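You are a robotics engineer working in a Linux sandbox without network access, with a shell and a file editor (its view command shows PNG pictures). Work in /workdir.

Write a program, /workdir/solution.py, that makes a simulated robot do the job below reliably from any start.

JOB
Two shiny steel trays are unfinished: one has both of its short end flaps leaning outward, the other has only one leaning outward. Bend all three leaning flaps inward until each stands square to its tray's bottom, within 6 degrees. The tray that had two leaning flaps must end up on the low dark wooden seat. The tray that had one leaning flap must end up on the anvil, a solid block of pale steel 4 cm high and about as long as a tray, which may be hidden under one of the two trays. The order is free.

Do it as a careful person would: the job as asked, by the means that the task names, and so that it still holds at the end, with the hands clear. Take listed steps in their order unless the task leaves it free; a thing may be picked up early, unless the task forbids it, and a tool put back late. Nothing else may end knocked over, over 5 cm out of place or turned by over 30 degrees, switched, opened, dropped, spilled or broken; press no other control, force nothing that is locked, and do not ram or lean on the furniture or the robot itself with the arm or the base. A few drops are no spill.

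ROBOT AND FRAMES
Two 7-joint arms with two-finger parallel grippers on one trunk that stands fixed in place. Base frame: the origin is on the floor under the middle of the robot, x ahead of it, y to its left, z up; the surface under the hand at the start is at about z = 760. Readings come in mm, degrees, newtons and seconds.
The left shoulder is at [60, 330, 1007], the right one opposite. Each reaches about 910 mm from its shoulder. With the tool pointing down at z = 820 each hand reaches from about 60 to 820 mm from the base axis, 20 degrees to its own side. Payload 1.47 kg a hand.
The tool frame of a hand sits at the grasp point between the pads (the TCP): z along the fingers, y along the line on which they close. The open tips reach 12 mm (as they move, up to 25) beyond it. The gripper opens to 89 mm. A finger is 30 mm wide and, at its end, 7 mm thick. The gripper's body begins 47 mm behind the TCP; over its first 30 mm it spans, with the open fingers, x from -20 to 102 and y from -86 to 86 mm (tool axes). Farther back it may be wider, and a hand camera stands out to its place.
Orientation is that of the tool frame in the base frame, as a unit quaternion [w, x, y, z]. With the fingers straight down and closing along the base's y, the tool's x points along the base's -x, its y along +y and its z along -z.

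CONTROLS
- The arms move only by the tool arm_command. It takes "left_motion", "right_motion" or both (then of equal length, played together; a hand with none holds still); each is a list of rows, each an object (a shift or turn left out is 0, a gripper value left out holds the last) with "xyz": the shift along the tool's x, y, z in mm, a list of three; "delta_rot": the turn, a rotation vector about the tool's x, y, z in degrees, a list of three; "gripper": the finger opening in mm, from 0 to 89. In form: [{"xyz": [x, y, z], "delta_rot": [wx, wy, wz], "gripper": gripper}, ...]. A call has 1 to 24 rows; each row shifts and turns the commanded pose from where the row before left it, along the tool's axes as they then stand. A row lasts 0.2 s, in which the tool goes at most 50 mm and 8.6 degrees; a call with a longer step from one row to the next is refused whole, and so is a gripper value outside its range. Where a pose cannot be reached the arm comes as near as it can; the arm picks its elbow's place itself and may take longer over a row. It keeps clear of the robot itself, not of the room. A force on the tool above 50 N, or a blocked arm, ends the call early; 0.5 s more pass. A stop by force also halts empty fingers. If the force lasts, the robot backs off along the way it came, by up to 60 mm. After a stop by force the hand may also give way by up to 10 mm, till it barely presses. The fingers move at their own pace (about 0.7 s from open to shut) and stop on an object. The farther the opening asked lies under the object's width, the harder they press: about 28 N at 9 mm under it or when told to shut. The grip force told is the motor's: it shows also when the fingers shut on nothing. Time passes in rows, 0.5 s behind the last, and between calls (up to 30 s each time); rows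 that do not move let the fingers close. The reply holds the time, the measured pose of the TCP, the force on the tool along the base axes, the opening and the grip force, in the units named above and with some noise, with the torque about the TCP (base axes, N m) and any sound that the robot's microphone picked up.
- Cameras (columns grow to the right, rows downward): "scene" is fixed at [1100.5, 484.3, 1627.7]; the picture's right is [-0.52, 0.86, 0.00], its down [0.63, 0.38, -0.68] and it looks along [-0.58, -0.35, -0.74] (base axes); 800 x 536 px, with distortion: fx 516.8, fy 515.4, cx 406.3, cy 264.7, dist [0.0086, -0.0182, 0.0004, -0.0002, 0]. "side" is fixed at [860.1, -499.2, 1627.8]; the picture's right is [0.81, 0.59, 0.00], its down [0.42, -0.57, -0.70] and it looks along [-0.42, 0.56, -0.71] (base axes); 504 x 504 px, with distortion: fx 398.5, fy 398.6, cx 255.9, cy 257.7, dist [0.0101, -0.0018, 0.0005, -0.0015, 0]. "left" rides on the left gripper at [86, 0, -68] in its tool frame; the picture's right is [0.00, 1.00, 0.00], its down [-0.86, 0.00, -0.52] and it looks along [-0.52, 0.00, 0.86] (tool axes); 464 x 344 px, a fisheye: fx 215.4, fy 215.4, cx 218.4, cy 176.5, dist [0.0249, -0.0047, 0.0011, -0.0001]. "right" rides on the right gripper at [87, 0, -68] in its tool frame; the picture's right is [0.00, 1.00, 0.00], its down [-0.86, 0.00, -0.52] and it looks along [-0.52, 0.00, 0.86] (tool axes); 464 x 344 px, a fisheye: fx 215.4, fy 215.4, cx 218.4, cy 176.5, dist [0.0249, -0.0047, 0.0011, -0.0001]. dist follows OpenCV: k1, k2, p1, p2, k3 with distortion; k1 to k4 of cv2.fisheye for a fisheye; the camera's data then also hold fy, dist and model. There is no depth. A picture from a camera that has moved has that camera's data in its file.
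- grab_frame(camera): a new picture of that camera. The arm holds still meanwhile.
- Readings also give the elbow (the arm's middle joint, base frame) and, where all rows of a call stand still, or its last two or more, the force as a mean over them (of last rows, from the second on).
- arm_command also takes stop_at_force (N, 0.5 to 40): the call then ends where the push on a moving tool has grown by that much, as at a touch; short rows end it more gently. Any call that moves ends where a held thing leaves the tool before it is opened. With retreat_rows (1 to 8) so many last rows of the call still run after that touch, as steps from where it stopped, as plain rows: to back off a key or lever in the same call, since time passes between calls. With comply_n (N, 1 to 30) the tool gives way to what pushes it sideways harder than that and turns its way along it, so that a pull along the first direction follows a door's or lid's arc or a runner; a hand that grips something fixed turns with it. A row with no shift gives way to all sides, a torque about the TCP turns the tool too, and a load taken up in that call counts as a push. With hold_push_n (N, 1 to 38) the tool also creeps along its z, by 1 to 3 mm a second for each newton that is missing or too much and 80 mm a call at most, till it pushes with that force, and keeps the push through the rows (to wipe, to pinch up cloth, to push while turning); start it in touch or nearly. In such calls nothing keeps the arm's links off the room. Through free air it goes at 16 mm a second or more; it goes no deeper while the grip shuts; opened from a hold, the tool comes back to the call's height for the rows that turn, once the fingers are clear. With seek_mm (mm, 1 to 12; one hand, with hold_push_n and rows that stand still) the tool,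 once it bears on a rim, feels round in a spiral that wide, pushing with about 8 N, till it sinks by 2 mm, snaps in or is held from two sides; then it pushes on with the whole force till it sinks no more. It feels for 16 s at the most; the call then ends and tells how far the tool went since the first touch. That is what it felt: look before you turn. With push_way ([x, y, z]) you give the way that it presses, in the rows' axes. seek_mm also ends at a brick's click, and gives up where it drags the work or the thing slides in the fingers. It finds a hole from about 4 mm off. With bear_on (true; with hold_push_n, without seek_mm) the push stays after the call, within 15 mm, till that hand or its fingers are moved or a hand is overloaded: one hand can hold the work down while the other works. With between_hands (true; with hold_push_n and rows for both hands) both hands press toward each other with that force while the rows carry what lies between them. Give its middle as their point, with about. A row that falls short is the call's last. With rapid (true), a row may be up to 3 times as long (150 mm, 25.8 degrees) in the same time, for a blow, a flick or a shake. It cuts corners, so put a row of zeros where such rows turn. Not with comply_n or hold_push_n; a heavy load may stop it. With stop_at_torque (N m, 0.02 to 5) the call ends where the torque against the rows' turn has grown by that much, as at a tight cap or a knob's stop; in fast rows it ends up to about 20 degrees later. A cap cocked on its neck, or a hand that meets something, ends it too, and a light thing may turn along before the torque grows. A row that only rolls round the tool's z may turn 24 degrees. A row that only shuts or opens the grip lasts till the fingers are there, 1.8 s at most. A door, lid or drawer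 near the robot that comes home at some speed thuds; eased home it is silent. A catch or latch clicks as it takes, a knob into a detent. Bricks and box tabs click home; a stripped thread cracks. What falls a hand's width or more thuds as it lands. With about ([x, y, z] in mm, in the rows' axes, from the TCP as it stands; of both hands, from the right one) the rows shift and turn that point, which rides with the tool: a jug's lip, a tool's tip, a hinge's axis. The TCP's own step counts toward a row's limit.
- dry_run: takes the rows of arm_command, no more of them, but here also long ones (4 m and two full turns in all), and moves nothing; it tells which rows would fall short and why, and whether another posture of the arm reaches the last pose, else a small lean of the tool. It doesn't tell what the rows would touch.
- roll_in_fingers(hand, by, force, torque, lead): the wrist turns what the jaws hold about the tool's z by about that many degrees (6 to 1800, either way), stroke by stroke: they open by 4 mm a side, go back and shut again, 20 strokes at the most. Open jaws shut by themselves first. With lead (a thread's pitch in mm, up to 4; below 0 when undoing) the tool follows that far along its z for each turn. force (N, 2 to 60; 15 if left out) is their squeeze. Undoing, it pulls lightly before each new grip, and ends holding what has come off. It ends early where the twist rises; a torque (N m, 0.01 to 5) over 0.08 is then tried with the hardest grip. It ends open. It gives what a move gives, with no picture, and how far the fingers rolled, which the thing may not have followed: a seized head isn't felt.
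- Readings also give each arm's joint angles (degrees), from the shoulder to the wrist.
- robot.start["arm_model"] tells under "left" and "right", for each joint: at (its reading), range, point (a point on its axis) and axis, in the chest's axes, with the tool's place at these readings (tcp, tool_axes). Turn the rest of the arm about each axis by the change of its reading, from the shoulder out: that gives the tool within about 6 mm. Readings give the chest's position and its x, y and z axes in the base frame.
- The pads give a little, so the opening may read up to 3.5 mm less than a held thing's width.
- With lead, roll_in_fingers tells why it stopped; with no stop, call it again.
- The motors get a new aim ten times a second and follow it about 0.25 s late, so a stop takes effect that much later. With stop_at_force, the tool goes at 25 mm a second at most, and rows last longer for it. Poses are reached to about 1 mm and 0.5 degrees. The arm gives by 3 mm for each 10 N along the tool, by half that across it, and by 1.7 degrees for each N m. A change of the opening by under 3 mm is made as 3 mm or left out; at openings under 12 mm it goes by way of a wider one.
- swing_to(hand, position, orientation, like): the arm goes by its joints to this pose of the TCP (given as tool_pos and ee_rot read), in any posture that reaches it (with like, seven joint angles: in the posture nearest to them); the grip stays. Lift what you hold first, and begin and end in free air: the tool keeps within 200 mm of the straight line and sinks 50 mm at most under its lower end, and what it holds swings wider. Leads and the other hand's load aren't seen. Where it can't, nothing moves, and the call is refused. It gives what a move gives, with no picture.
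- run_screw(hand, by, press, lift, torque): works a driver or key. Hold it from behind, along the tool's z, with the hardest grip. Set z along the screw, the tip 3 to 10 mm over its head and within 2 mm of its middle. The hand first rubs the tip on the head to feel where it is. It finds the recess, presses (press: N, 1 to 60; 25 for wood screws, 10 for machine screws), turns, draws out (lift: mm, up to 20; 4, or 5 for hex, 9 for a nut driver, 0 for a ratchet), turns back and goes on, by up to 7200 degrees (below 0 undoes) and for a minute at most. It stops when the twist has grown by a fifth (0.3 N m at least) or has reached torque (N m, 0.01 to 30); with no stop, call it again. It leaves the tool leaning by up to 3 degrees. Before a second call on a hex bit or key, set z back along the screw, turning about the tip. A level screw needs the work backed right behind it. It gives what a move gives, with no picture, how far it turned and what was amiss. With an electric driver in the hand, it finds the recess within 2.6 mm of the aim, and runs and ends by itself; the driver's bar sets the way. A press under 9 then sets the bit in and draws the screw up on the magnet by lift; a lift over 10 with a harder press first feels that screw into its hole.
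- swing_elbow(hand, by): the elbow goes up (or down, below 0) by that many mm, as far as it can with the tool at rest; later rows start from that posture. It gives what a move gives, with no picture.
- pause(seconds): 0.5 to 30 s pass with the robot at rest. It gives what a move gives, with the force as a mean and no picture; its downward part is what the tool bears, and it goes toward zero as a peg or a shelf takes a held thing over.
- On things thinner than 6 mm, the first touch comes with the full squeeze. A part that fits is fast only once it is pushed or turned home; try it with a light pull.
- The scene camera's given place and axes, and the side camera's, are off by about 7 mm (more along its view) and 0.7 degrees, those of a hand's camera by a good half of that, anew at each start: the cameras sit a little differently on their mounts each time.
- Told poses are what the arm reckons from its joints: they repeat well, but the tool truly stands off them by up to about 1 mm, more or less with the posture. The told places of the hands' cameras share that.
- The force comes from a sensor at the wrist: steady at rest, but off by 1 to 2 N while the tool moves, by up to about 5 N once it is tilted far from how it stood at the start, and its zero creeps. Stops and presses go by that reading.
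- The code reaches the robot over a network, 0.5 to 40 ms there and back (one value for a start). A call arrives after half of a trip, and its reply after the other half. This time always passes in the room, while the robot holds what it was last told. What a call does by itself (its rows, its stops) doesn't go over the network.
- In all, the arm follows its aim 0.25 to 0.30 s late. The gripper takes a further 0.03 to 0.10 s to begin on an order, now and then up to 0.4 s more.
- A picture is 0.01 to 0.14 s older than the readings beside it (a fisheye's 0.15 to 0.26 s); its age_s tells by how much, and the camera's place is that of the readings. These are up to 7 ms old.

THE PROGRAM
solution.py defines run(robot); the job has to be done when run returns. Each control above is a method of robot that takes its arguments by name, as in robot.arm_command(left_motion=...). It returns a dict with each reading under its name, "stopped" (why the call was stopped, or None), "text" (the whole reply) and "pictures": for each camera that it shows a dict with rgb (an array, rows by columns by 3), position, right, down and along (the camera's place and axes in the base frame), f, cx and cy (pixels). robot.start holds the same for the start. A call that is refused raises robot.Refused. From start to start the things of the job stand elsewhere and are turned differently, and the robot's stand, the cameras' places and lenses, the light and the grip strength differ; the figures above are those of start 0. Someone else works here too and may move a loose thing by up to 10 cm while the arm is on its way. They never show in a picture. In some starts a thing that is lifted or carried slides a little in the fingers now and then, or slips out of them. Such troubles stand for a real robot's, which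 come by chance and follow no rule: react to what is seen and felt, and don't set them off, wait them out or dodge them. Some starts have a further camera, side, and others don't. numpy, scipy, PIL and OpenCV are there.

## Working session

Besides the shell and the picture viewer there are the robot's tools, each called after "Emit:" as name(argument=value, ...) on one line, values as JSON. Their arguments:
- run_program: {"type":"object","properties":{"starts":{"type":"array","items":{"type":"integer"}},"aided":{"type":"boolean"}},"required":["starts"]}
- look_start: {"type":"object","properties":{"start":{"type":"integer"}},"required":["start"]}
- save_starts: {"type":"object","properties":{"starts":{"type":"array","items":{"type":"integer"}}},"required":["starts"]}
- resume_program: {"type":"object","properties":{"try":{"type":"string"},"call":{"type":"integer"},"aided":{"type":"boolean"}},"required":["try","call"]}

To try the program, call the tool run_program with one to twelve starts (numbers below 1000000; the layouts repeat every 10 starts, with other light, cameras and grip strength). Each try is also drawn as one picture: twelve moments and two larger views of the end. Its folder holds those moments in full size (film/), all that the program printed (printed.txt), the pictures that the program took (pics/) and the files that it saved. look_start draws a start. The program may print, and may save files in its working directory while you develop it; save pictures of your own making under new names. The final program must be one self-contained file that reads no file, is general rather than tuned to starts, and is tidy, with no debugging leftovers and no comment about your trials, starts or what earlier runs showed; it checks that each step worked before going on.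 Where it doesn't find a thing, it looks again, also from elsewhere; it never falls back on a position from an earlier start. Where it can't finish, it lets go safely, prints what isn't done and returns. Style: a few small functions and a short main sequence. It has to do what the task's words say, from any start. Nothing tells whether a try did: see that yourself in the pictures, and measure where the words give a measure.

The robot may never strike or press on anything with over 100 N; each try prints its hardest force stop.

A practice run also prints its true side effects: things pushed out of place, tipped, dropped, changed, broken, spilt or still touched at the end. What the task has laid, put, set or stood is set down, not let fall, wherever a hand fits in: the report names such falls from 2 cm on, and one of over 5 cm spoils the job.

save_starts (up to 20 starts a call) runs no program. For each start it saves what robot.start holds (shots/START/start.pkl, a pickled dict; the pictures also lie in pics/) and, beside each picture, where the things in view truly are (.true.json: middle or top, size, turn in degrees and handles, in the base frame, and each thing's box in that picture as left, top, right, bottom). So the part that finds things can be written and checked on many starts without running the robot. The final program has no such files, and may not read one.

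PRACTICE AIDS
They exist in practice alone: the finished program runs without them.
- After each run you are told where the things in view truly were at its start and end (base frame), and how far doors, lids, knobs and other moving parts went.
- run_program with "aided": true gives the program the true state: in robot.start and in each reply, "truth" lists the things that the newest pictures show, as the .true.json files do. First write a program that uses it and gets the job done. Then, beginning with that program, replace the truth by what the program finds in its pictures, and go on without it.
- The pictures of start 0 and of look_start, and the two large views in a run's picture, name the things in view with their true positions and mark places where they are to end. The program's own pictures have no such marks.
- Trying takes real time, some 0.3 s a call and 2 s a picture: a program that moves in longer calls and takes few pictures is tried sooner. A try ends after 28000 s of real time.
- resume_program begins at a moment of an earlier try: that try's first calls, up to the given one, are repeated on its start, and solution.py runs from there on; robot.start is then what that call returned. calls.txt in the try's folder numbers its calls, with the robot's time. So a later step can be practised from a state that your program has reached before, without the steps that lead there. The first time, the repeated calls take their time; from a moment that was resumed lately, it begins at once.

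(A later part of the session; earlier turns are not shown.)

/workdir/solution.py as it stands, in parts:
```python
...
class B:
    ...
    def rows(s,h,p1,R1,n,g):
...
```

```bash
cd /workdir; cut -c1-200 runs/003_start2/printed.txt | grep -v '^left_\|^right_\|chest'; ls runs/003_start2/pics | grep -v json | tr '\n' ' '; python - <<'E'
import cv2,numpy as np,glob
f=sorted(glob.glob('runs/003_start2/pics/*_left.png')+glob.glob('runs/003_start2/pics/*_right.png'))[2:]
ims=[cv2.imread(x) for x in f]
cv2.imwrite('/tmp/h.png',cv2.resize(np.vstack([np.hstack(ims[:2]),np.hstack(ims[2:4])]),None,fx=1.5,fy=1.5,interpolation=cv2.INTER_CUBIC))
E
```

```text
swing left [ -2.4   0.1  -0.  103.2  -0.   76.7  57.6] 0.15572623184279458 [8.3, 0.2, -10.7, 103.1, 0.0, 76.8, 57.9] 4.8 None
swing right [30.3 15.6  0.  83.6 -0.  80.8 90.3] 0.001695467117389324 [33.4, 15.8, -3.8, 83.3, 1.1, 81.1, 89.6] 10.0 None
time_s: 11.6
left joints allow a turn about the tool's z of: [270.0, -80.0]
right joints allow a turn about the tool's z of: [60.0, -330.0]
 t 11.6 left [539.9, 299.3, 930.6] F [-0.3, 0.0, -0.7] w 60.0 g 0.0 right [539.9, 0.4, 929.8] F [0.0, -0.6, 0.0] w 60.0 g 0.1
 t 13.4 left [540.2, 288.2, 834.5] F [-0.1, 0.5, -0.5] w 60.0 g 0.1 right [540.1, 12.4, 835.3] F [-0.3, -0.1, -0.4] w 60.0 g 0.2
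   flaps [([540.0, 60.0, 800.0], 62.0), ([540.0, 240.0, 800.0], 62.0), ([429.0, -94.0, 760.0], 62.0), ([609.0, -96.0, 760.0], 90.0)] long [90.0, 90.0, 90.0, 90.0] [([540.0, 150.0, 800.0], -90.0, 0), (
130 t 15.6 left [540.4, 280.5, 834.9] F [-0.1, 0.0, 0.0] w 60.0 g 0.2 right [540.1, 19.3, 834.6] F [0.1, -0.2, -0.4] w 60.0 g 0.1
   flaps [([540.0, 60.0, 800.0], 62.0), ([540.0, 240.0, 800.0], 62.0), ([429.0, -94.0, 760.0], 62.0), ([609.0, -96.0, 760.0], 90.0)] long [90.0, 90.0, 90.0, 90.0] [([540.0, 150.0, 800.0], -90.0, 0), (
127 t 17.1 left [540.1, 277.7, 834.9] F [-0.2, 2.2, -0.2] w 60.0 g 0.0 right [540.3, 22.8, 835.3] F [0.3, -2.4, -0.9] w 60.0 g 0.0
   flaps [([540.0, 61.0, 801.0], 62.0), ([540.0, 241.0, 800.0], 62.0), ([429.0, -94.0, 760.0], 62.0), ([609.0, -96.0, 760.0], 90.0)] long [90.0, 90.0, 90.0, 90.0] [([540.0, 151.0, 801.0], -90.0, 0), (
124 t 18.7 left [540.4, 277.6, 835.1] F [0.1, 7.9, 0.4] w 60.0 g 0.3 right [540.9, 23.1, 834.9] F [-0.1, -7.2, 0.7] w 60.0 g 0.1
   flaps [([541.0, 61.0, 800.0], 62.0), ([540.0, 241.0, 800.0], 62.0), ([429.0, -94.0, 760.0], 62.0), ([609.0, -96.0, 760.0], 90.0)] long [90.0, 90.0, 90.0, 90.0] [([540.0, 151.0, 800.0], -90.0, 0), (
121 t 20.7 left [539.8, 277.3, 834.9] F [0.5, 17.3, -0.3] w 60.0 g 0.0 right [541.9, 23.1, 834.8] F [-2.1, -16.6, 3.1] w 60.4 g 1.1
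   flaps [([541.0, 61.0, 800.0], 62.1), ([540.0, 241.0, 801.0], 62.1), ([429.0, -94.0, 760.0], 62.0), ([609.0, -96.0, 760.0], 90.0)] long [90.0, 90.0, 90.0, 90.0] [([541.0, 151.0, 800.0], -90.0, 0), (
118 t 22.9 left [541.3, 272.5, 837.2] F [-0.3, 23.9, 3.7] w 60.0 g 0.1 right [542.8, 25.3, 835.8] F [-2.3, -25.7, 6.0] w 60.4 g 0.8
   flaps [([542.0, 61.0, 800.0], 65.3), ([541.0, 241.0, 800.0], 68.6), ([429.0, -94.0, 760.0], 62.0), ([609.0, -96.0, 760.0], 90.0)] long [90.0, 90.0, 90.0, 90.0] [([542.0, 151.0, 800.0], -90.0, 0), (
115 t 25.8 left [540.6, 263.0, 835.6] F [1.2, 21.2, 4.5] w 59.3 g 0.0 right [540.4, 38.4, 836.3] F [1.2, -20.1, 5.1] w 58.9 g 0.1
   flaps [([541.0, 60.0, 800.0], 81.8), ([542.0, 240.0, 800.0], 80.3), ([429.0, -94.0, 760.0], 62.0), ([609.0, -96.0, 760.0], 90.0)] long [90.0, 90.0, 90.0, 90.0] [([541.0, 150.0, 800.0], -90.0, 0), (
112 t 27.2 left [539.9, 262.7, 835.4] F [0.4, 21.8, 4.8] w 59.3 g 0.1 right [540.6, 38.3, 835.8] F [0.1, -21.2, 6.9] w 59.7 g 0.0
   flaps [([541.0, 60.0, 800.0], 81.9), ([541.0, 240.0, 800.0], 80.5), ([429.0, -94.0, 760.0], 62.0), ([609.0, -96.0, 760.0], 90.0)] long [90.0, 90.0, 90.0, 90.0] [([541.0, 150.0, 800.0], -90.0, 0), (
109 t 28.8 left [539.8, 258.8, 835.5] F [-0.7, 21.4, 6.5] w 59.7 g 0.0 right [540.5, 39.8, 836.1] F [1.1, -22.1, 7.3] w 59.7 g 0.9
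   flaps [([541.0, 60.0, 800.0], 83.8), ([541.0, 240.0, 800.0], 85.3), ([429.0, -94.0, 760.0], 62.0), ([609.0, -96.0, 760.0], 90.0)] long [90.0, 90.0, 90.0, 90.0] [([541.0, 150.0, 800.0], -90.0, 0), (
106 t 30.5 left [539.9, 255.7, 835.3] F [-0.9, 20.8, 6.7] w 60.0 g 0.7 right [540.4, 44.0, 835.2] F [2.4, -20.8, 7.2] w 60.0 g 1.1
   flaps [([541.0, 60.0, 800.0], 89.2), ([541.0, 240.0, 800.0], 89.0), ([429.0, -94.0, 760.0], 62.0), ([609.0, -96.0, 760.0], 90.0)] long [90.0, 90.0, 90.0, 90.0] [([541.0, 150.0, 800.0], -90.0, 0), (
103 t 32.1 left [539.9, 255.5, 834.8] F [-0.7, 24.0, 6.9] w 60.4 g 1.7 right [540.4, 44.4, 835.0] F [-0.2, -25.7, 8.5] w 60.4 g 1.7
   flaps [([541.0, 60.0, 800.0], 89.8), ([541.0, 240.0, 800.0], 89.5), ([429.0, -94.0, 760.0], 62.0), ([609.0, -96.0, 760.0], 90.0)] long [90.0, 90.0, 90.0, 90.0] [([541.0, 150.0, 800.0], -90.0, 0), (
 t 34.2 left [538.5, 265.0, 831.1] F [-0.1, 0.2, -0.5] w 59.7 g 0.0 right [531.8, 35.9, 830.8] F [0.3, 0.0, -0.1] w 59.7 g 0.0
   flaps [([536.0, 61.0, 800.0], 89.8), ([538.0, 241.0, 800.0], 89.6), ([429.0, -94.0, 760.0], 62.0), ([609.0, -96.0, 760.0], 90.0)] long [90.0, 90.0, 90.0, 90.0] [([537.0, 151.0, 800.0], -91.0, 0), (
   flaps [([536.0, 61.0, 800.0], 89.8), ([538.0, 241.0, 800.0], 89.6), ([429.0, -94.0, 760.0], 62.0), ([609.0, -96.0, 760.0], 90.0)] long [90.0, 90.0, 90.0, 90.0] [([537.0, 151.0, 800.0], -91.0, 0), (
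000_left.png 000_right.png 000_scene.png 000_side.png 005_left.png 006_right.png 008_scene.png 010_scene.png 012_scene.png 014_scene.png 016_scene.png 018_scene.png 020_scene.png 022_scene.png 024_scene.png 026_scene.png 028_scene.png 029_left.png 030_right.png 032_scene.png 034_scene.png 
```

View /workdir/runs/003_start2/film.png

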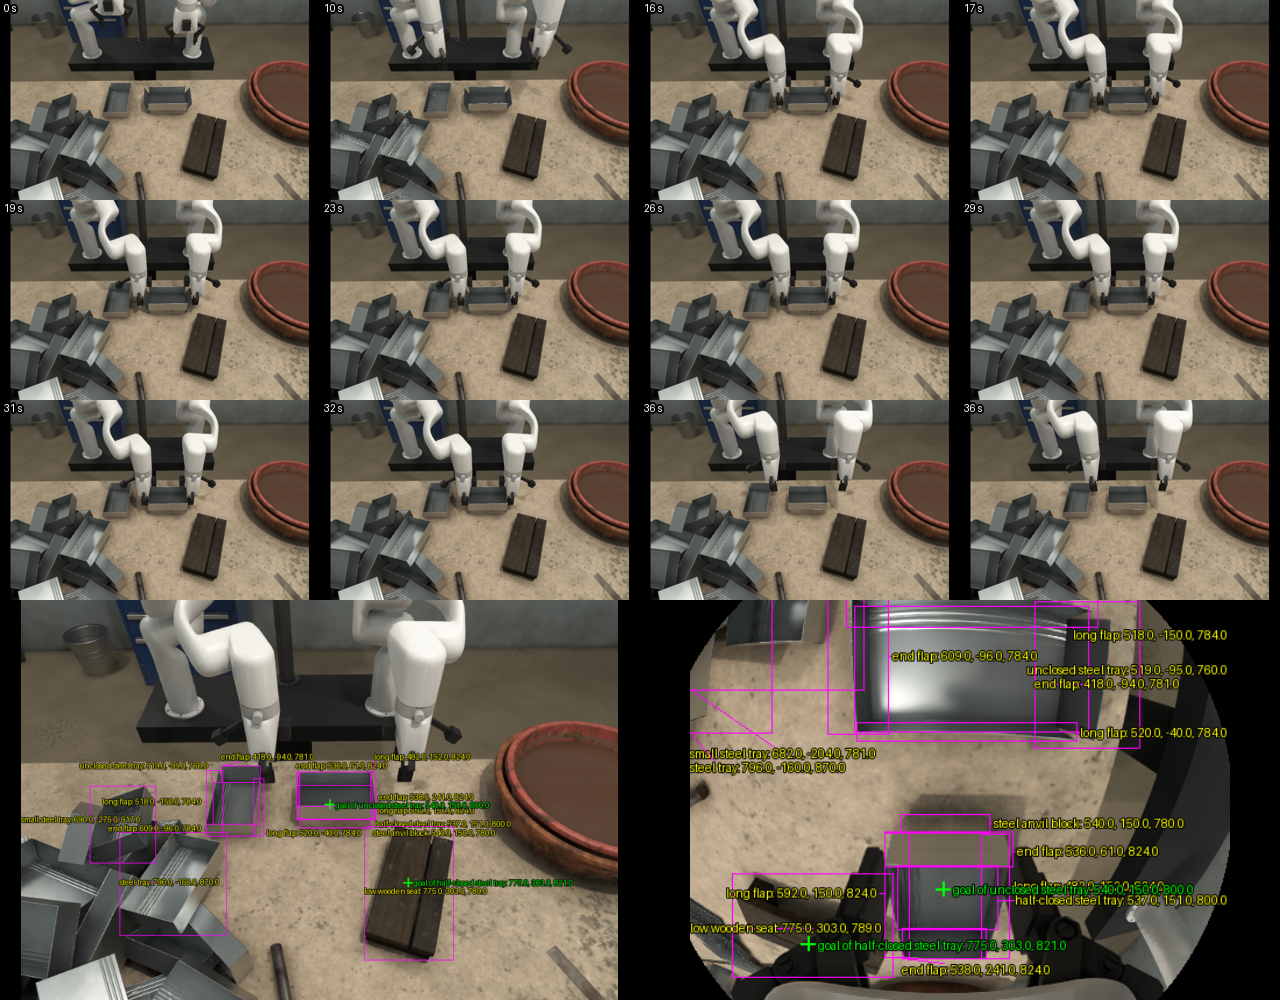

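View /tmp/h.png

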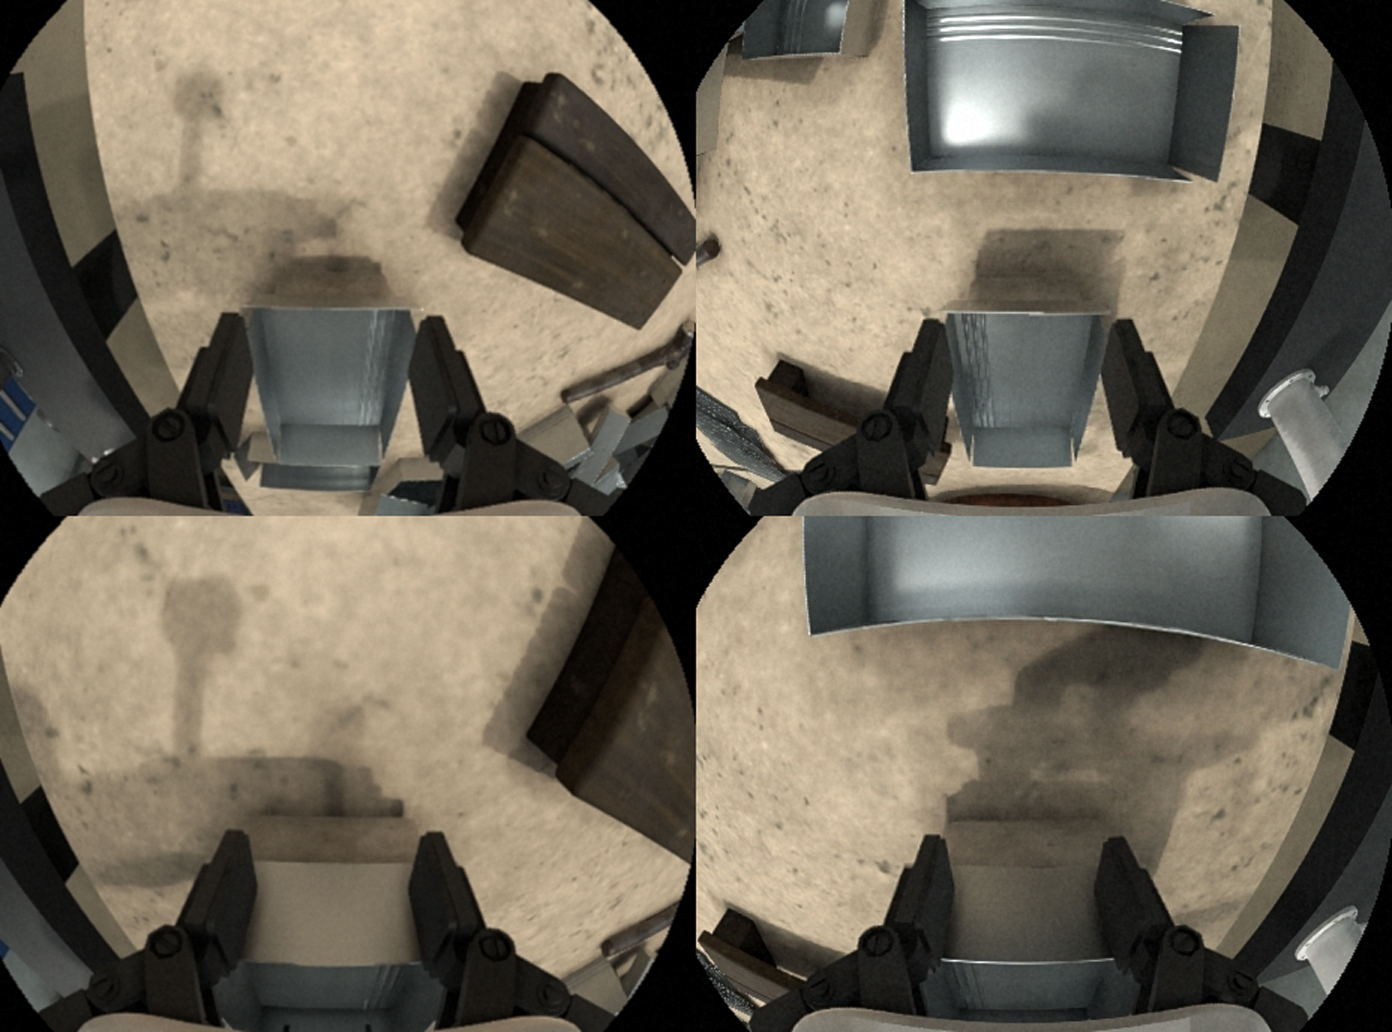

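```bash
cd /workdir; cat > dev/lib1.py <<'E'
import numpy as np, time, pickle
from scipy.spatial.transform import Rotation as Rot
np.set_printoptions(precision=1,suppress=True,linewidth=200)
UP=np.array([0,0,1.])
SH={'left':np.array([60,330,1007.]),'right':np.array([60,-330,1007.])}
def way(a): return np.array([np.cos(np.radians(a)),np.sin(np.radians(a)),0])
def hd(v): return np.degrees(np.arctan2(v[1],v[0]))
def wrap(a,p=360): return (a+p/2)%p-p/2
def rot(ax,a): return Rot.from_euler(ax,a,degrees=True).as_matrix()
def down(h,pitch=0,roll=0): return rot('z',h)@rot('x',180+roll)@rot('y',pitch)
def twist(h,p,R): return wrap(hd(R[:,0])-hd(p-SH[h]))
def stretch(h,p,R):
    w=p-247*R[:,2]-SH[h]; a=w@R[:,2]
    return np.hypot(a,np.sqrt(w@w-a*a)-76)
class B:
    def __init__(s,r): s.r=r; s.last=r.start; s.truth=r.start.get('truth'); s.n=0
    def take(s,x):
        if 'left_ee_rot' in x: s.last=x
        if x.get('truth'): s.truth=x['truth']
        return x
    def pose(s,h):
        w,x,y,z=s.last[h+'_ee_rot'];return np.array(s.last[h+'_tool_pos'],float),Rot.from_quat([x,y,z,w]).as_matrix()
    def go(s,step=30,still=0,deg=8,**kw):
        T={h:kw.pop(h) for h in('left','right') if h in kw}
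        n=1;plan={}
        for h,(p1,R1,g) in T.items():
            p,R=s.pose(h); p1=p if p1 is None else np.array(p1,float); R1=R if R1 is None else R1
            dh=twist(h,p1,R1)-twist(h,p,R)+hd(p1-SH[h])-hd(p-SH[h])
            rest=Rot.from_matrix((rot('z',dh)@R).T@R1).as_rotvec(degrees=True)
            n=max(n,np.linalg.norm(p1-p)/step,(abs(dh)+np.linalg.norm(rest))/deg)
            plan[h]=(p,R,p1,dh,rest,g)
        n=int(np.ceil(n)); rows={}
        for h,(p,R,p1,dh,rest,g) in plan.items():
            Rs=[rot('z',dh*i/n)@R@Rot.from_rotvec(rest*i/n,degrees=True).as_matrix() for i in range(n+1)]
            rows[h]=[dict(xyz=(a.T@(p1-p)/n).tolist(),delta_rot=Rot.from_matrix(a.T@b).as_rotvec(degrees=True).tolist(),**({} if g is None else {'gripper':g})) for a,b in zip(Rs,Rs[1:])]+[{}]*still
        for i in range(0,n+still,24):
            x=s.take(s.r.arm_command(**{h+'_motion':r[i:i+24] for h,r in rows.items()},**kw))
            extra=[l for l in x['text'].split('\n') if not l.startswith(('left_','right_','time','chest')) and 'allow a turn' not in l]
            if extra: print('  NOTE',extra)
            if x['stopped']: print('  STOP',x['stopped']);break
        return x
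    def shift(s,step=30,still=0,**kw):
        T={h:kw.pop(h) for h in('left','right') if h in kw}
        return s.go(step,still,**{h:(s.pose(h)[0]+d,None,None) for h,d in T.items()},**kw)
    def grip(s,h,g,still=2): return s.take(s.r.arm_command(**{h+'_motion':[{'gripper':g}]+[{}]*still}))
    def show(s,tag='',hs=('left','right')):
        x=s.last
        print(tag,'t',x['time_s'],*[f"{h[0]} {x[h+'_tool_pos']} F {x[h+'_force']} T {x[h+'_torque']} w {x[h+'_gripper_width']}/{x[h+'_finger_force']}" for h in hs])
    def things(s,name):
        t=s.truth['things'] if isinstance(s.truth,dict) else s.truth
        return [a for a in t if a['name']==name]
    def tr(s,cam='scene',tag=''):
        x=s.take(s.r.grab_frame(camera=cam))
        if cam!='scene':
            s.n+=1;pickle.dump(dict(pic=x['pictures'][cam],truth=s.truth,last={k:v for k,v in s.last.items() if k not in('pictures','truth','arm_model')},cam=cam,tag=tag),open(f'v{s.n:02d}_{tag}.pkl','wb'))
        print('   ',tag,'flaps',[a['now'] for a in s.things('end flap')],'long',[a['now'] for a in s.things('long flap') if a['now']!=90],[(n[0],a['centre'],a['yaw'],a['tilt']) for n in('half-closed steel tray','unclosed steel tray','low wooden seat') for a in s.things(n)])
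    def swing(s,h,p,R):
        sg=1 if h=='right' else -1
        x,y,z,w=Rot.from_matrix(R).as_quat()
        like=[sg*hd(p-SH[h]),0,0,105,0,80,-sg*twist(h,p,R)]
        r=s.take(s.r.swing_to(hand=h,position=list(map(float,p)),orientation=[w,x,y,z],like=like))
        print('swing',h,r[h+'_joint angles'],r['time_s'],r['stopped'])
E
cat > dev/e2.py <<'E'
A,Bn,S='half-closed steel tray','unclosed steel tray','low wooden seat'
PARK={'left':(np.array([450,300,1130.]),down(70)),'right':(np.array([450,-220,1130.]),down(-70))}
def get(b,n):
    t=b.things(n)[0]; return np.array(t['centre']),t['yaw']
def squeeze(b,c,yaw,hz=35):
    h=wrap(yaw-90,180)+90;u=way(h)
    b.go(left=(c+u*140+UP*130,down(h),55),right=(c-u*140+UP*130,down(h+180),55))
    b.tr('left','presq');b.tr('right','presq')
    b.go(left=(c+u*140+UP*hz,down(h),55),right=(c-u*140+UP*hz,down(h+180),55),still=2);b.show('down')
    e=np.array([140-110.]*2)
    for i in range(7):
        x=b.shift(step=4,still=3,left=-u*e[0],right=u*e[1])
        d=np.array([(b.pose('left')[0]-c)@u,-(b.pose('right')[0]-c)@u]);f=np.array([x['left_force']@u,-(x['right_force']@u)])
        print('  sq',d,d.sum(),f,x['left_force'][2],x['right_force'][2])
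        if x['stopped'] or f.max()>42 or d.sum()<209.5:break
        e=np.minimum(d-104.5,4)
    b.tr()
    b.shift(step=8,left=u*25,right=-u*25);b.shift(left=UP*100,right=UP*100)
    b.tr('left','postsq');b.tr('right','postsq')
def lookat(b,h,c,yaw,tag,height=230):
    az=hd(c-SH[h]); hh=az+wrap(yaw+90-az,180)
    for pitch in range(0,50,5):
        ax=np.cross(way(az),UP); R=Rot.from_rotvec(ax*pitch,degrees=True).as_matrix()@down(hh)
        v=R@np.array([-.22,0,.975]); p=c-v*height-R@np.array([86,0,-68])
        if stretch(h,p,R)<625:break
    b.go(**{h:(p,R,89)});b.tr(h,tag)
def move(b,h,name,goal,gyaw):
    c,yaw=get(b,name)
    lookat(b,h,c+UP*47,yaw,'look')
    c,yaw=get(b,name)
    best=None
    for side in(0,180):
      for flip in(0,180):
        for fin in(0,180):
          for pitch in(0,-8,8,-16,16):
            p0=c+way(yaw+90+side)*55+UP*30;R0=down(yaw+flip,pitch)
            p1=goal+way(gyaw+fin+90+side)*55+UP*30;R1=down(gyaw+fin+flip,pitch)
            t0,t1=twist(h,p0,R0),twist(h,p1,R1)
            turn=t1-t0+hd(p1-SH[h])-hd(p0-SH[h])
            cost=abs(turn)*.1+abs(pitch)*.5+max(0,stretch(h,p1+UP*30,R1)-620)+max(0,abs(t0)-110)+max(0,abs(t1)-110)+.05*p0[0]
            if best is None or cost<best[0]:best=(cost,p0,R0,p1,R1,pitch,turn,stretch(h,p1+UP*30,R1))
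    _,p0,R0,p1,R1,*r=best;print('plan',p0,p1,r)
    b.go(**{h:(p0+UP*110,R0,45)});b.tr(h,'hover')
    c2,y2=get(b,name)
    if np.linalg.norm(c2-c)>3: print('MOVED',c,c2);return move(b,h,name,goal,gyaw)
    b.go(**{h:(p0,R0,45)},still=3);b.show('at',[h]);b.tr(h,'at')
    b.grip(h,0,3);b.show('shut',[h])
    z=max(p0[2],p1[2])+30
    b.go(step=15,still=3,**{h:(np.r_[p0[:2],z],R0,None)});b.show('lifted',[h]);b.tr(h,'held')
    b.go(step=25,deg=6,still=3,**{h:(np.r_[p1[:2],z],R1,None)});b.show('carried',[h]);b.tr(h,'held')
    b.go(step=4,stop_at_force=4,**{h:(p1-UP*10,R1,None)});b.show('set',[h]);b.tr()
    b.grip(h,45);b.shift(**{h:UP*90});b.tr(h,'left')
    lookat(b,h,goal+UP*47,gyaw,'placed')
def run(robot):
    b=B(robot)
    b.tr()
    for h in('right','left'):b.swing(h,*PARK[h])
    b.tr('left','survey');b.tr('right','survey');b.tr()
    an,ay=get(b,A);s,sy=get(b,S)
    lookat(b,'left',s+UP*29,sy,'seat',280)
    lookat(b,'left',an+UP*47,ay,'look')
    b.go(left=(*PARK['left'],None))
    squeeze(b,*get(b,A))
    b.go(right=(*PARK['right'],89));b.tr();s,sy=get(b,S)
    move(b,'left',A,s+UP*29,sy)
    lookat(b,'left',an,ay,'anvil')
    b.go(left=(*PARK['left'],89));b.tr('left','survey');b.tr('right','survey');b.tr()
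    move(b,'right',Bn,an,ay)
    b.go(right=(*PARK['right'],89))
    squeeze(b,an,ay)
    b.go(right=(*PARK['right'],89))
    lookat(b,'left',an+UP*47,ay,'final')
    b.go(left=(*PARK['left'],89));b.tr('left','survey');b.tr('right','survey')
E
sed -i "s/f=np.array(\[x\['left_force'\]@u,-(x\['right_force'\]@u)\])/f=np.array([u@x['left_force'],-(u@x['right_force'])])/" dev/e2.py
cat dev/lib1.py dev/e2.py > solution.py
```

```text
(no output)
```

Emit:
run_program(starts=[8], aided=true)

```text
start 8: the program ran to its end; ended at 121 s after 94 calls; force stops 0; side effects: none; picture: runs/004_start8/film.png
truly, at the start (base frame, mm): end flap middle [490.0, -1.0, 821.0], turned to 62.0 degrees (shut 0.0, open 90.0); end flap middle [490.0, 201.0, 821.0], turned to 62.0 degrees (shut 0.0, open 90.0); half-closed steel tray middle [490.0, 100.0, 800.0], turned -90.0 degrees; low wooden seat middle [819.0, 301.0, 789.0], turned -94.0 degrees; unclosed steel tray middle [502.0, -124.0, 760.0], turned 87.0 degrees; anvil block top [490.0, 100.0, 800.0], turned -90.0 degrees; end flap middle [507.0, -23.0, 781.0], turned to 62.0 degrees (shut 0.0, open 90.0); long flap middle [435.0, 100.0, 824.0], turned to 90.0 degrees (shut 0.0, open 90.0); long flap middle [545.0, 100.0, 824.0], turned to 90.0 degrees (shut 0.0, open 90.0); steel anvil block middle [490.0, 100.0, 780.0], turned -90.0 degrees; long flap middle [447.0, -121.0, 784.0], turned to 90.0 degrees (shut 0.0, open 90.0); end flap middle [497.0, -214.0, 784.0], turned to 90.0 degrees (shut 0.0, open 90.0); long flap middle [557.0, -127.0, 784.0], turned to 90.0 degrees (shut 0.0, open 90.0); small steel tray middle [640.0, -325.0, 917.0], turned -168.0 degrees
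truly, at the end (base frame, mm): end flap middle [813.0, 212.0, 842.0], turned to 89.5 degrees (shut 0.0, open 90.0); end flap middle [825.0, 392.0, 842.0], turned to 89.4 degrees (shut 0.0, open 90.0); half-closed steel tray middle [819.0, 302.0, 818.0], turned -94.0 degrees; low wooden seat middle [819.0, 301.0, 789.0], turned -94.0 degrees; unclosed steel tray middle [492.0, 101.0, 800.0], turned 90.0 degrees; anvil block top [490.0, 100.0, 800.0], turned -90.0 degrees; end flap middle [492.0, 192.0, 824.0], turned to 88.8 degrees (shut 0.0, open 90.0); small steel tray middle [640.0, -325.0, 917.0], turned -168.0 degrees; small steel tray middle [669.0, -394.0, 927.0], turned -150.0 degrees; small steel tray middle [608.0, -327.0, 811.0], turned -97.0 degrees; long flap middle [437.0, 102.0, 824.0], turned to 90.0 degrees (shut 0.0, open 90.0); steel tray middle [653.0, -355.0, 864.0], turned -113.0 degrees; long flap middle [547.0, 101.0, 824.0], turned to 90.0 degrees (shut 0.0, open 90.0); end flap middle [491.0, 11.0, 824.0], turned to 90.4 degrees (shut 0.0, open 90.0); steel tray middle [746.0, -210.0, 870.0], turned 163.0 degrees; small steel tray middle [632.0, -254.0, 781.0], turned -101.0 degrees
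truly, parts that move: end flap turns from 0 (shut) to 90 (open) degrees: 62 at the start, 62 to 62 on the way, 62 at the end; end flap turns from 0 (shut) to 90 (open) degrees: 62 at the start, 62 to 62 on the way, 62 at the end; end flap turns from 0 (shut) to 90 (open) degrees: 62 at the start, 62 to 62 on the way, 62 at the end; long flap turns from 0 (shut) to 90 (open) degrees: 90 at the start, 90 to 90 on the way, 90 at the end; long flap turns from 0 (shut) to 90 (open) degrees: 90 at the start, 90 to 90 on the way, 90 at the end; long flap turns from 0 (shut) to 90 (open) degrees: 90 at the start, 90 to 90 on the way, 90 at the end; end flap turns from 0 (shut) to 90 (open) degrees: 90 at the start, 90 to 90 on the way, 90 at the end; long flap turns from 0 (shut) to 90 (open) degrees: 90 at the start, 90 to 90 on the way, 90 at the end
s on the row's line, as far along as the tool got
set t 86.8 r [435.1, 100.5, 830.0] F [0.1, 0.2, 0.4] T [-0.12, 0.08, 0.0] w 0.8/23.9
     flaps [89.5, 89.4, 62.0, 90.0] long [] [('h', [819.0, 302.0, 818.0], -94.0, 0), ('u', [491.0, 101.0, 801.0], 90.0, 0), ('l', [819.0, 301.0, 789.0], -94.0, 0)]
    left flaps [89.5, 89.4, 62.0, 90.0] long [] [('h', [819.0, 302.0, 818.0], -94.0, 0), ('u', [491.0, 100.0, 800.0], 90.0, 0), ('l', [819.0, 301.0, 789.0], -94.0, 0)]
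    placed flaps [89.5, 89.4, 62.0, 90.0] long [] [('h', [819.0, 302.0, 818.0], -94.0, 0), ('u', [491.0, 100.0, 800.0], 90.0, 0), ('l', [819.0, 301.0, 789.0], -94.0, 0)]
    presq flaps [89.5, 89.4, 62.0, 90.0] long [] [('h', [819.0, 302.0, 818.0], -94.0, 0), ('u', [491.0, 100.0, 800.0], 90.0, 0), ('l', [819.0, 301.0, 789.0], -94.0, 0)]
    presq flaps [89.5, 89.4, 62.0, 90.0] long [] [('h', [819.0, 302.0, 818.0], -94.0, 0), ('u', [491.0, 100.0, 800.0], 90.0, 0), ('l', [819.0, 301.0, 789.0], -94.0, 0)]
down t 99.9 l [490.1, 239.3, 835.3] F [0.4, 0.0, 0.3] T [0.0, 0.06, 0.01] w 54.7/0.0 r [489.7, -40.6, 835.5] F [0.4, -0.3, 0.1] T [0.06, 0.07, 0.0] w 54.4/0.0
  sq [115.7 117.2] 232.89999999999998 [11.2 10.8] 1.0 3.6
  sq [115.5 117.3] 232.8 [18.3 17.4] 1.4 4.3
  sq [115.2 117.4] 232.6 [23.7 22.7] 2.8 5.7
  sq [111.6 116.9] 228.5 [25.2 28.9] 5.4 7.3
  sq [106.  112.5] 218.5 [22.4 27.7] 8.4 6.0
  sq [104.3 107.9] 212.20000000000002 [21.9 26. ] 8.5 6.1
  sq [105.1 106.3] 211.39999999999998 [23.2 28.8] 8.9 7.1
     flaps [89.5, 89.4, 88.8, 90.4] long [] [('h', [819.0, 302.0, 818.0], -94.0, 0), ('u', [495.0, 99.0, 800.0], 90.0, 0), ('l', [819.0, 301.0, 789.0], -94.0, 0)]
    postsq flaps [89.5, 89.4, 88.8, 90.4] long [] [('h', [819.0, 302.0, 818.0], -94.0, 0), ('u', [492.0, 101.0, 800.0], 90.0, 0), ('l', [819.0, 301.0, 789.0], -94.0, 0)]
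    postsq flaps [89.5, 89.4, 88.8, 90.4] long [] [('h', [819.0, 302.0, 818.0], -94.0, 0), ('u', [492.0, 101.0, 800.0], 90.0, 0), ('l', [819.0, 301.0, 789.0], -94.0, 0)]
    final flaps [89.5, 89.4, 88.8, 90.4] long [] [('h', [819.0, 302.0, 818.0], -94.0, 0), ('u', [492.0, 101.0, 800.0], 90.0, 0), ('l', [819.0, 301.0, 789.0], -94.0, 0)]
    survey flaps [89.5, 89.4, 88.8, 90.4] long [] [('h', [819.0, 302.0, 818.0], -94.0, 0), ('u', [492.0, 101.0, 800.0], 90.0, 0), ('l', [819.0, 301.0, 789.0], -94.0, 0)]
    survey flaps [89.5, 89.4, 88.8, 90.4] long [] [('h', [819.0, 302.0, 818.0], -94.0, 0), ('u', [492.0, 101.0, 800.0], 90.0, 0), ('l', [819.0, 301.0, 789.0], -94.0, 0)]
```

```bash
cd /workdir; grep -v '^    .*flaps' runs/004_start8/printed.txt | cut -c1-260; ls runs/004_start8; cat > dev/mont.py <<'E'
import sys,pickle,cv2,numpy as np,glob
def sheet(ims,cols,out,scale=1):
    ims=list(ims)
    while len(ims)%cols: ims.append(ims[0]*0)
    m=np.vstack([np.hstack(ims[i:i+cols]) for i in range(0,len(ims),cols)])
    cv2.imwrite(out,cv2.resize(m,None,fx=scale,fy=scale,interpolation=cv2.INTER_AREA if scale<1 else cv2.INTER_CUBIC))
if __name__=='__main__':
    ims=[]
    for f in sys.argv[2:]:
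        im=pickle.load(open(f,'rb'))['pic']['rgb'][:,:,::-1].copy()
        cv2.putText(im,f.split('/')[-1][:-4],(3,14),0,.5,(0,255,255),1);ims.append(im)
    sheet(ims,int(sys.argv[1]),'/tmp/h.png')
E
python dev/mont.py 4 runs/004_start8/v0[1-4]*pkl runs/004_start8/v09*pkl runs/004_start8/v1[0-6]*pkl runs/004_start8/v19*pkl runs/004_start8/v2[0-2]*pkl
```

```text
swing right [12.5, -13.0, 2.7, 103.8, 0.8, 89.1, 85.2] 5.2 None
swing left [5.5, -15.8, -0.8, 106.5, -0.4, 89.0, 74.6] 10.1 None
down t 22.8 l [490.4, 240.0, 835.4] F [0.3, 0.4, 0.1] T [-0.06, 0.03, 0.01] w 54.7/0.1 r [489.4, -40.6, 835.3] F [0.3, 0.0, 0.0] T [0.02, 0.05, 0.0] w 54.7/0.0
  sq [124.3 127.2] 251.5 [24.9 26.9] 4.6 6.6
  sq [119.5 120.8] 240.3 [24. 24.] 7.0 6.3
  sq [114.7 117. ] 231.7 [23.5 23.3] 8.9 7.5
  sq [109.5 111.7] 221.2 [20.2 21.7] 3.7 7.6
  sq [106.7 107.2] 213.89999999999998 [21.1 21. ] 4.2 7.9
  sq [106.4 106. ] 212.4 [23.8 23.2] 4.7 8.2
  sq [105.9 105.7] 211.60000000000002 [27.  26.4] 4.9 9.6
plan [436. 100. 830.] [764.1 304.8 848. ] [0, np.float64(-4.000000000000018), np.float64(639.5632635921668)]
at t 48.0 l [436.1, 99.2, 830.0] F [0.0, -0.1, -0.2] T [0.01, 0.0, 0.0] w 45.1/0.2
shut t 49.8 l [436.1, 99.2, 830.1] F [0.0, 0.1, -0.2] T [0.06, -0.01, 0.03] w 0.8/23.0
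lifted t 51.7 l [435.6, 99.8, 878.7] F [0.1, -0.4, -1.8] T [0.06, 0.08, 0.01] w 0.8/23.8
carried t 56.1 l [763.8, 306.8, 877.6] F [0.1, 0.0, -1.5] T [0.0, 0.1, 0.0] w 0.8/23.8
  NOTE ["stopped in row 10 (left hand): the force on the tool changed by as much as was asked; the commanded pose now lies on the row's line, as far along as the tool got"]
  STOP stopped in row 10 (left hand): the force on the tool changed by as much as was asked; the commanded pose now lies on the row's line, as far along as the tool got
set t 58.6 l [763.6, 305.3, 848.2] F [0.0, 0.1, 0.0] T [0.02, 0.04, -0.01] w 0.8/23.8
  NOTE ['left hand out of reach, approached as far as the arm can: row 3 (row 3: the arm is stretched; short by 10.0 mm and 0.0 degrees)']
plan [ 447.1 -121.1  790. ] [435. 100. 830.] [0, np.float64(2.9999999999999645), np.float64(504.5569409933826)]
at t 77.4 r [446.9, -121.0, 790.6] F [0.0, -0.3, -0.2] T [0.05, 0.01, 0.0] w 44.8/0.0
shut t 79.2 r [446.8, -121.0, 790.6] F [-0.8, -0.2, 1.2] T [0.1, 0.11, 0.03] w 0.8/23.8
lifted t 81.3 r [447.5, -120.8, 860.5] F [0.1, -0.1, -1.4] T [0.03, 0.1, 0.0] w 0.8/23.6
carried t 84.3 r [433.5, 99.2, 859.4] F [0.1, 0.0, -1.5] T [0.0, 0.09, 0.0] w 0.8/22.9
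  NOTE ["stopped in row 10 (right hand): the force on the tool changed by as much as was asked; the commanded pose now lies on the row's line, as far along as the tool got"]
  STOP stopped in row 10 (right hand): the force on the tool changed by as much as was asked; the commanded pose now lies on the row's line, as far along as the tool got
set t 86.8 r [435.1, 100.5, 830.0] F [0.1, 0.2, 0.4] T [-0.12, 0.08, 0.0] w 0.8/23.9
down t 99.9 l [490.1, 239.3, 835.3] F [0.4, 0.0, 0.3] T [0.0, 0.06, 0.01] w 54.7/0.0 r [489.7, -40.6, 835.5] F [0.4, -0.3, 0.1] T [0.06, 0.07, 0.0] w 54.4/0.0
  sq [115.7 117.2] 232.89999999999998 [11.2 10.8] 1.0 3.6
  sq [115.5 117.3] 232.8 [18.3 17.4] 1.4 4.3
  sq [115.2 117.4] 232.6 [23.7 22.7] 2.8 5.7
  sq [111.6 116.9] 228.5 [25.2 28.9] 5.4 7.3
  sq [106.  112.5] 218.5 [22.4 27.7] 8.4 6.0
  sq [104.3 107.9] 212.20000000000002 [21.9 26. ] 8.5 6.1
  sq [105.1 106.3] 211.39999999999998 [23.2 28.8] 8.9 7.1
calls.txt
film
film.png
pics
printed.txt
solution.py
v01_survey.pkl
v02_survey.pkl
v03_seat.pkl
v04_look.pkl
v05_presq.pkl
v06_presq.pkl
v07_postsq.pkl
v08_postsq.pkl
v09_look.pkl
v10_hover.pkl
v11_at.pkl
v12_held.pkl
v13_held.pkl
v14_left.pkl
v15_placed.pkl
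v16_anvil.pkl
v17_survey.pkl
v18_survey.pkl
v19_look.pkl
v20_hover.pkl
v21_at.pkl
v22_held.pkl
v23_held.pkl
v24_left.pkl
v25_placed.pkl
v26_presq.pkl
v27_presq.pkl
v28_postsq.pkl
v29_postsq.pkl
v30_final.pkl
v31_survey.pkl
v32_survey.pkl
```

View /tmp/h.png

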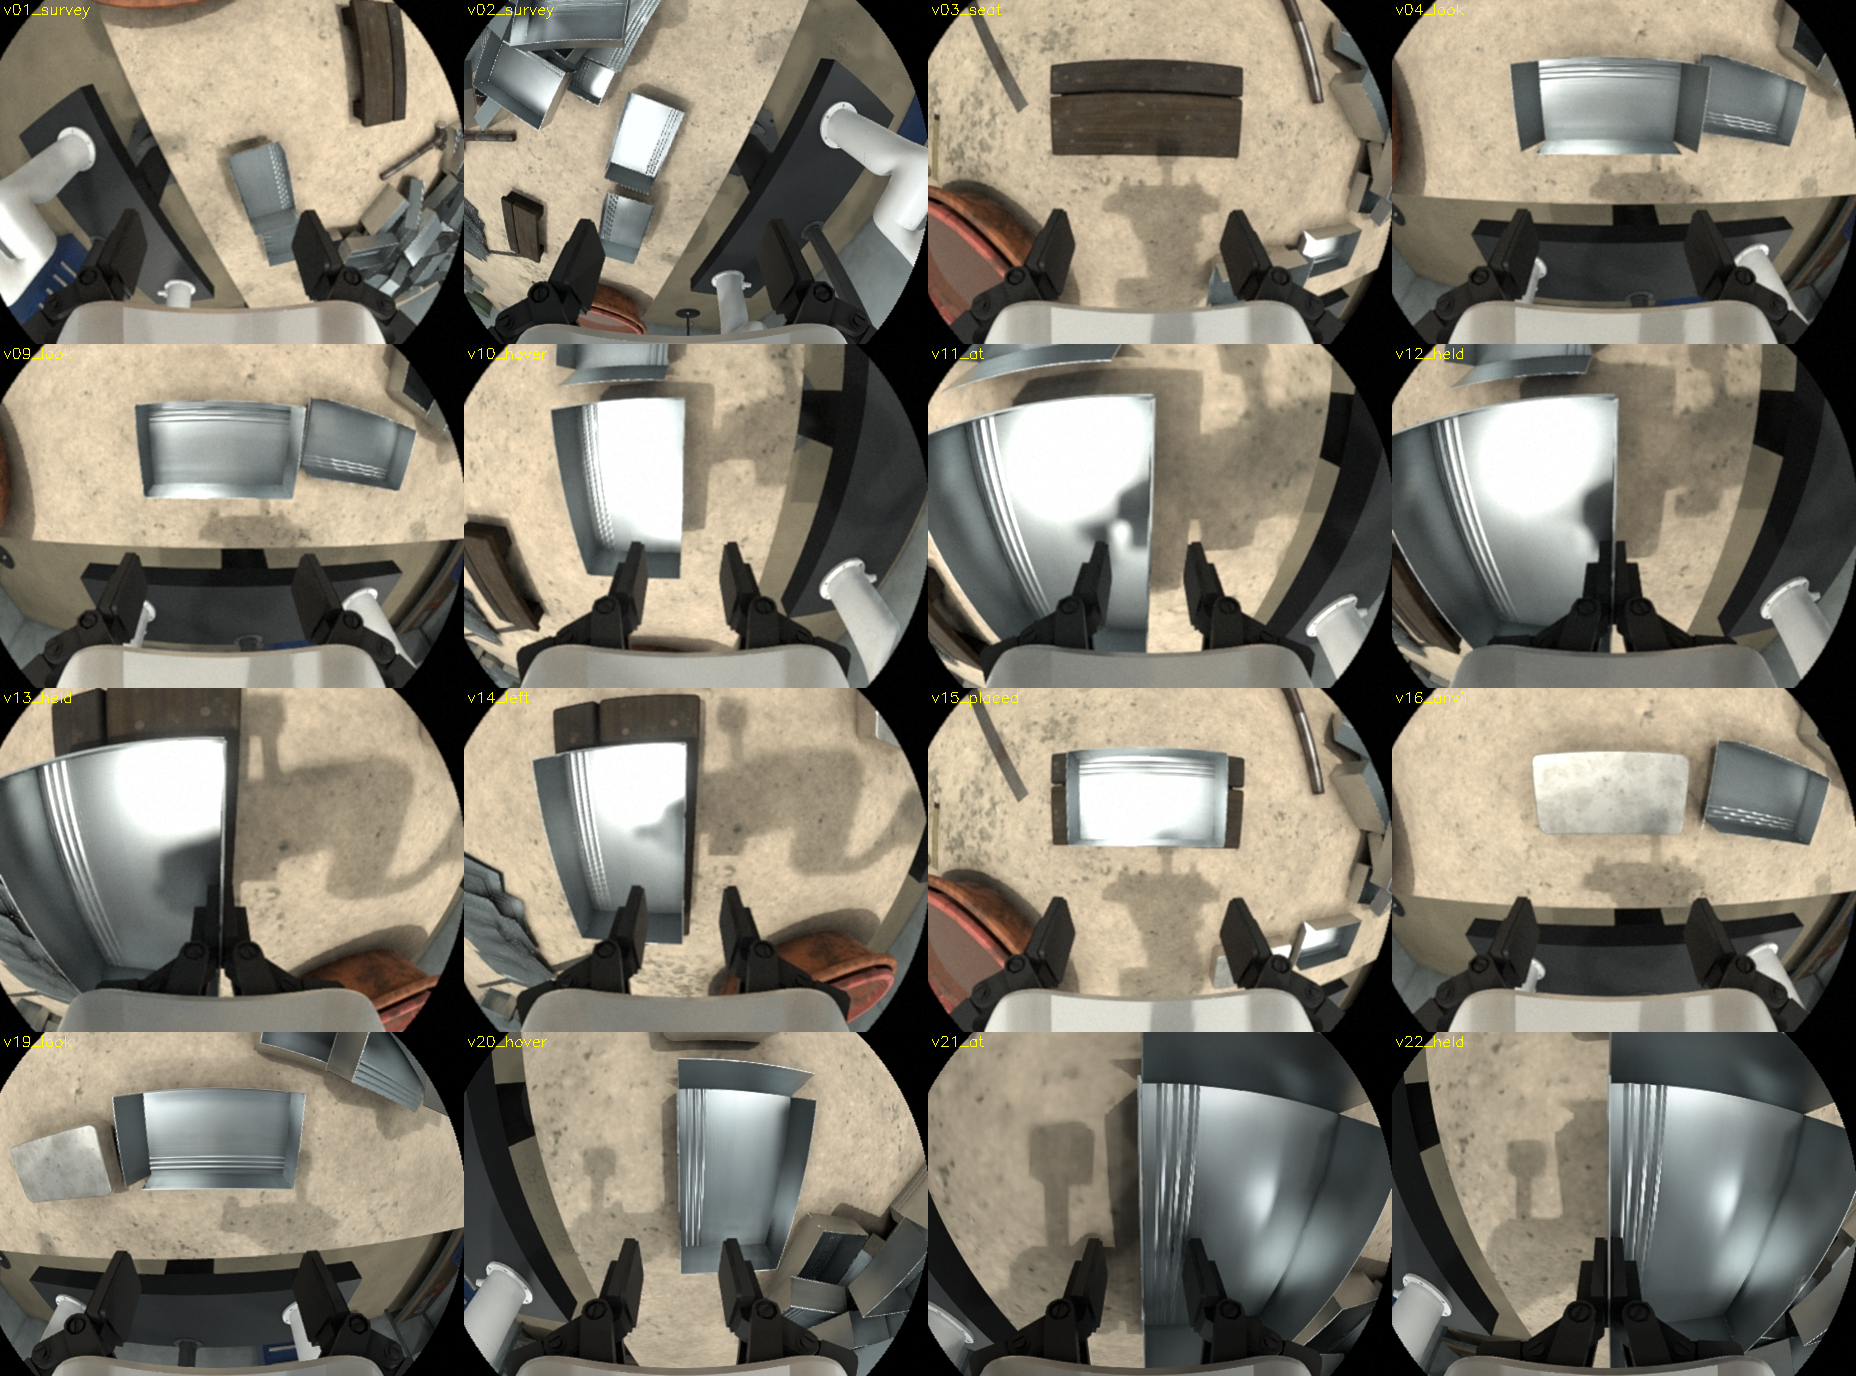

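```bash
cd /workdir; python - <<'E'
s=open('dev/e2.py').read()
s=s.replace("PARK={'left':(np.array([450,300,1130.]),down(70)),'right':(np.array([450,-220,1130.]),down(-70))}",
"PARK={'left':(np.array([600,330,1120.]),down(80)),'right':(np.array([480,-130,1120.]),down(0))}\nimport builtins\n_f=open('log.txt','w')\ndef print(*a): builtins.print(*a,file=_f,flush=True)")
s=s.replace("    b.go(left=(*PARK['left'],None))\n","    b.go(left=(*PARK['left'],None))\n    an,ay=get(b,A)\n")
s=s.replace("    b.tr('left','postsq');b.tr('right','postsq')\n","")
s=s.replace("    lookat(b,'left',an+UP*47,ay,'look')\n","    b.go(right=(np.array([400,-300,1080.]),down(0),None));lookat(b,'left',an+UP*47,ay,'look')\n")
s=s.replace("    b.go(right=(*PARK['right'],89));b.tr();","    b.go(right=(np.array([400,-300,1080.]),down(0),89));b.tr();")
s=s.replace("    lookat(b,'left',an,ay,'anvil')\n    b.go(left=(*PARK['left'],89));b.tr('left','survey');b.tr('right','survey');b.tr()\n","    b.go(left=(*PARK['left'],89));lookat(b,'right',an,ay,'anvil');b.tr()\n")
s=s.replace("    b.go(right=(*PARK['right'],89))\n    squeeze","    b.go(right=(np.array([400,-300,1080.]),down(0),89))\n    squeeze")
s=s.replace("    b.go(right=(*PARK['right'],89))\n    lookat(b,'left',an+UP*47,ay,'final')\n    b.go(left=(*PARK['left'],89));b.tr('left','survey');b.tr('right','survey')","    b.go(right=(np.array([400,-300,1080.]),down(0),89))\n    lookat(b,'left',an+UP*47,ay,'final')")
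s=s.replace("""    b.go(step=15,still=3,**{h:(np.r_[p0[:2],z],R0,None)});b.show('lifted',[h]);b.tr(h,'held')
    b.go(step=25,deg=6,still=3,**{h:(np.r_[p1[:2],z],R1,None)});b.show('carried',[h]);b.tr(h,'held')
""","""    x=b.go(step=15,still=3,**{h:(np.r_[p0[:2],z],R0,None)});b.show('lifted',[h]);b.tr(h,'held')
    if not x['stopped']:
        x=b.go(step=25,deg=6,still=3,**{h:(np.r_[p1[:2],z],R1,None)});b.show('carried',[h]);b.tr(h,'held')
    if x['stopped']:
        b.grip(h,45);b.shift(**{h:UP*90});b.tr();return move(b,h,name,goal,gyaw)
""")
s=s.replace("e=np.minimum(d-104.5,4)","e=np.minimum(d-104.5,7)")
open('dev/e2.py','w').write(s)
E
cat dev/lib1.py dev/e2.py > solution.py
```

```text
(no output)
```

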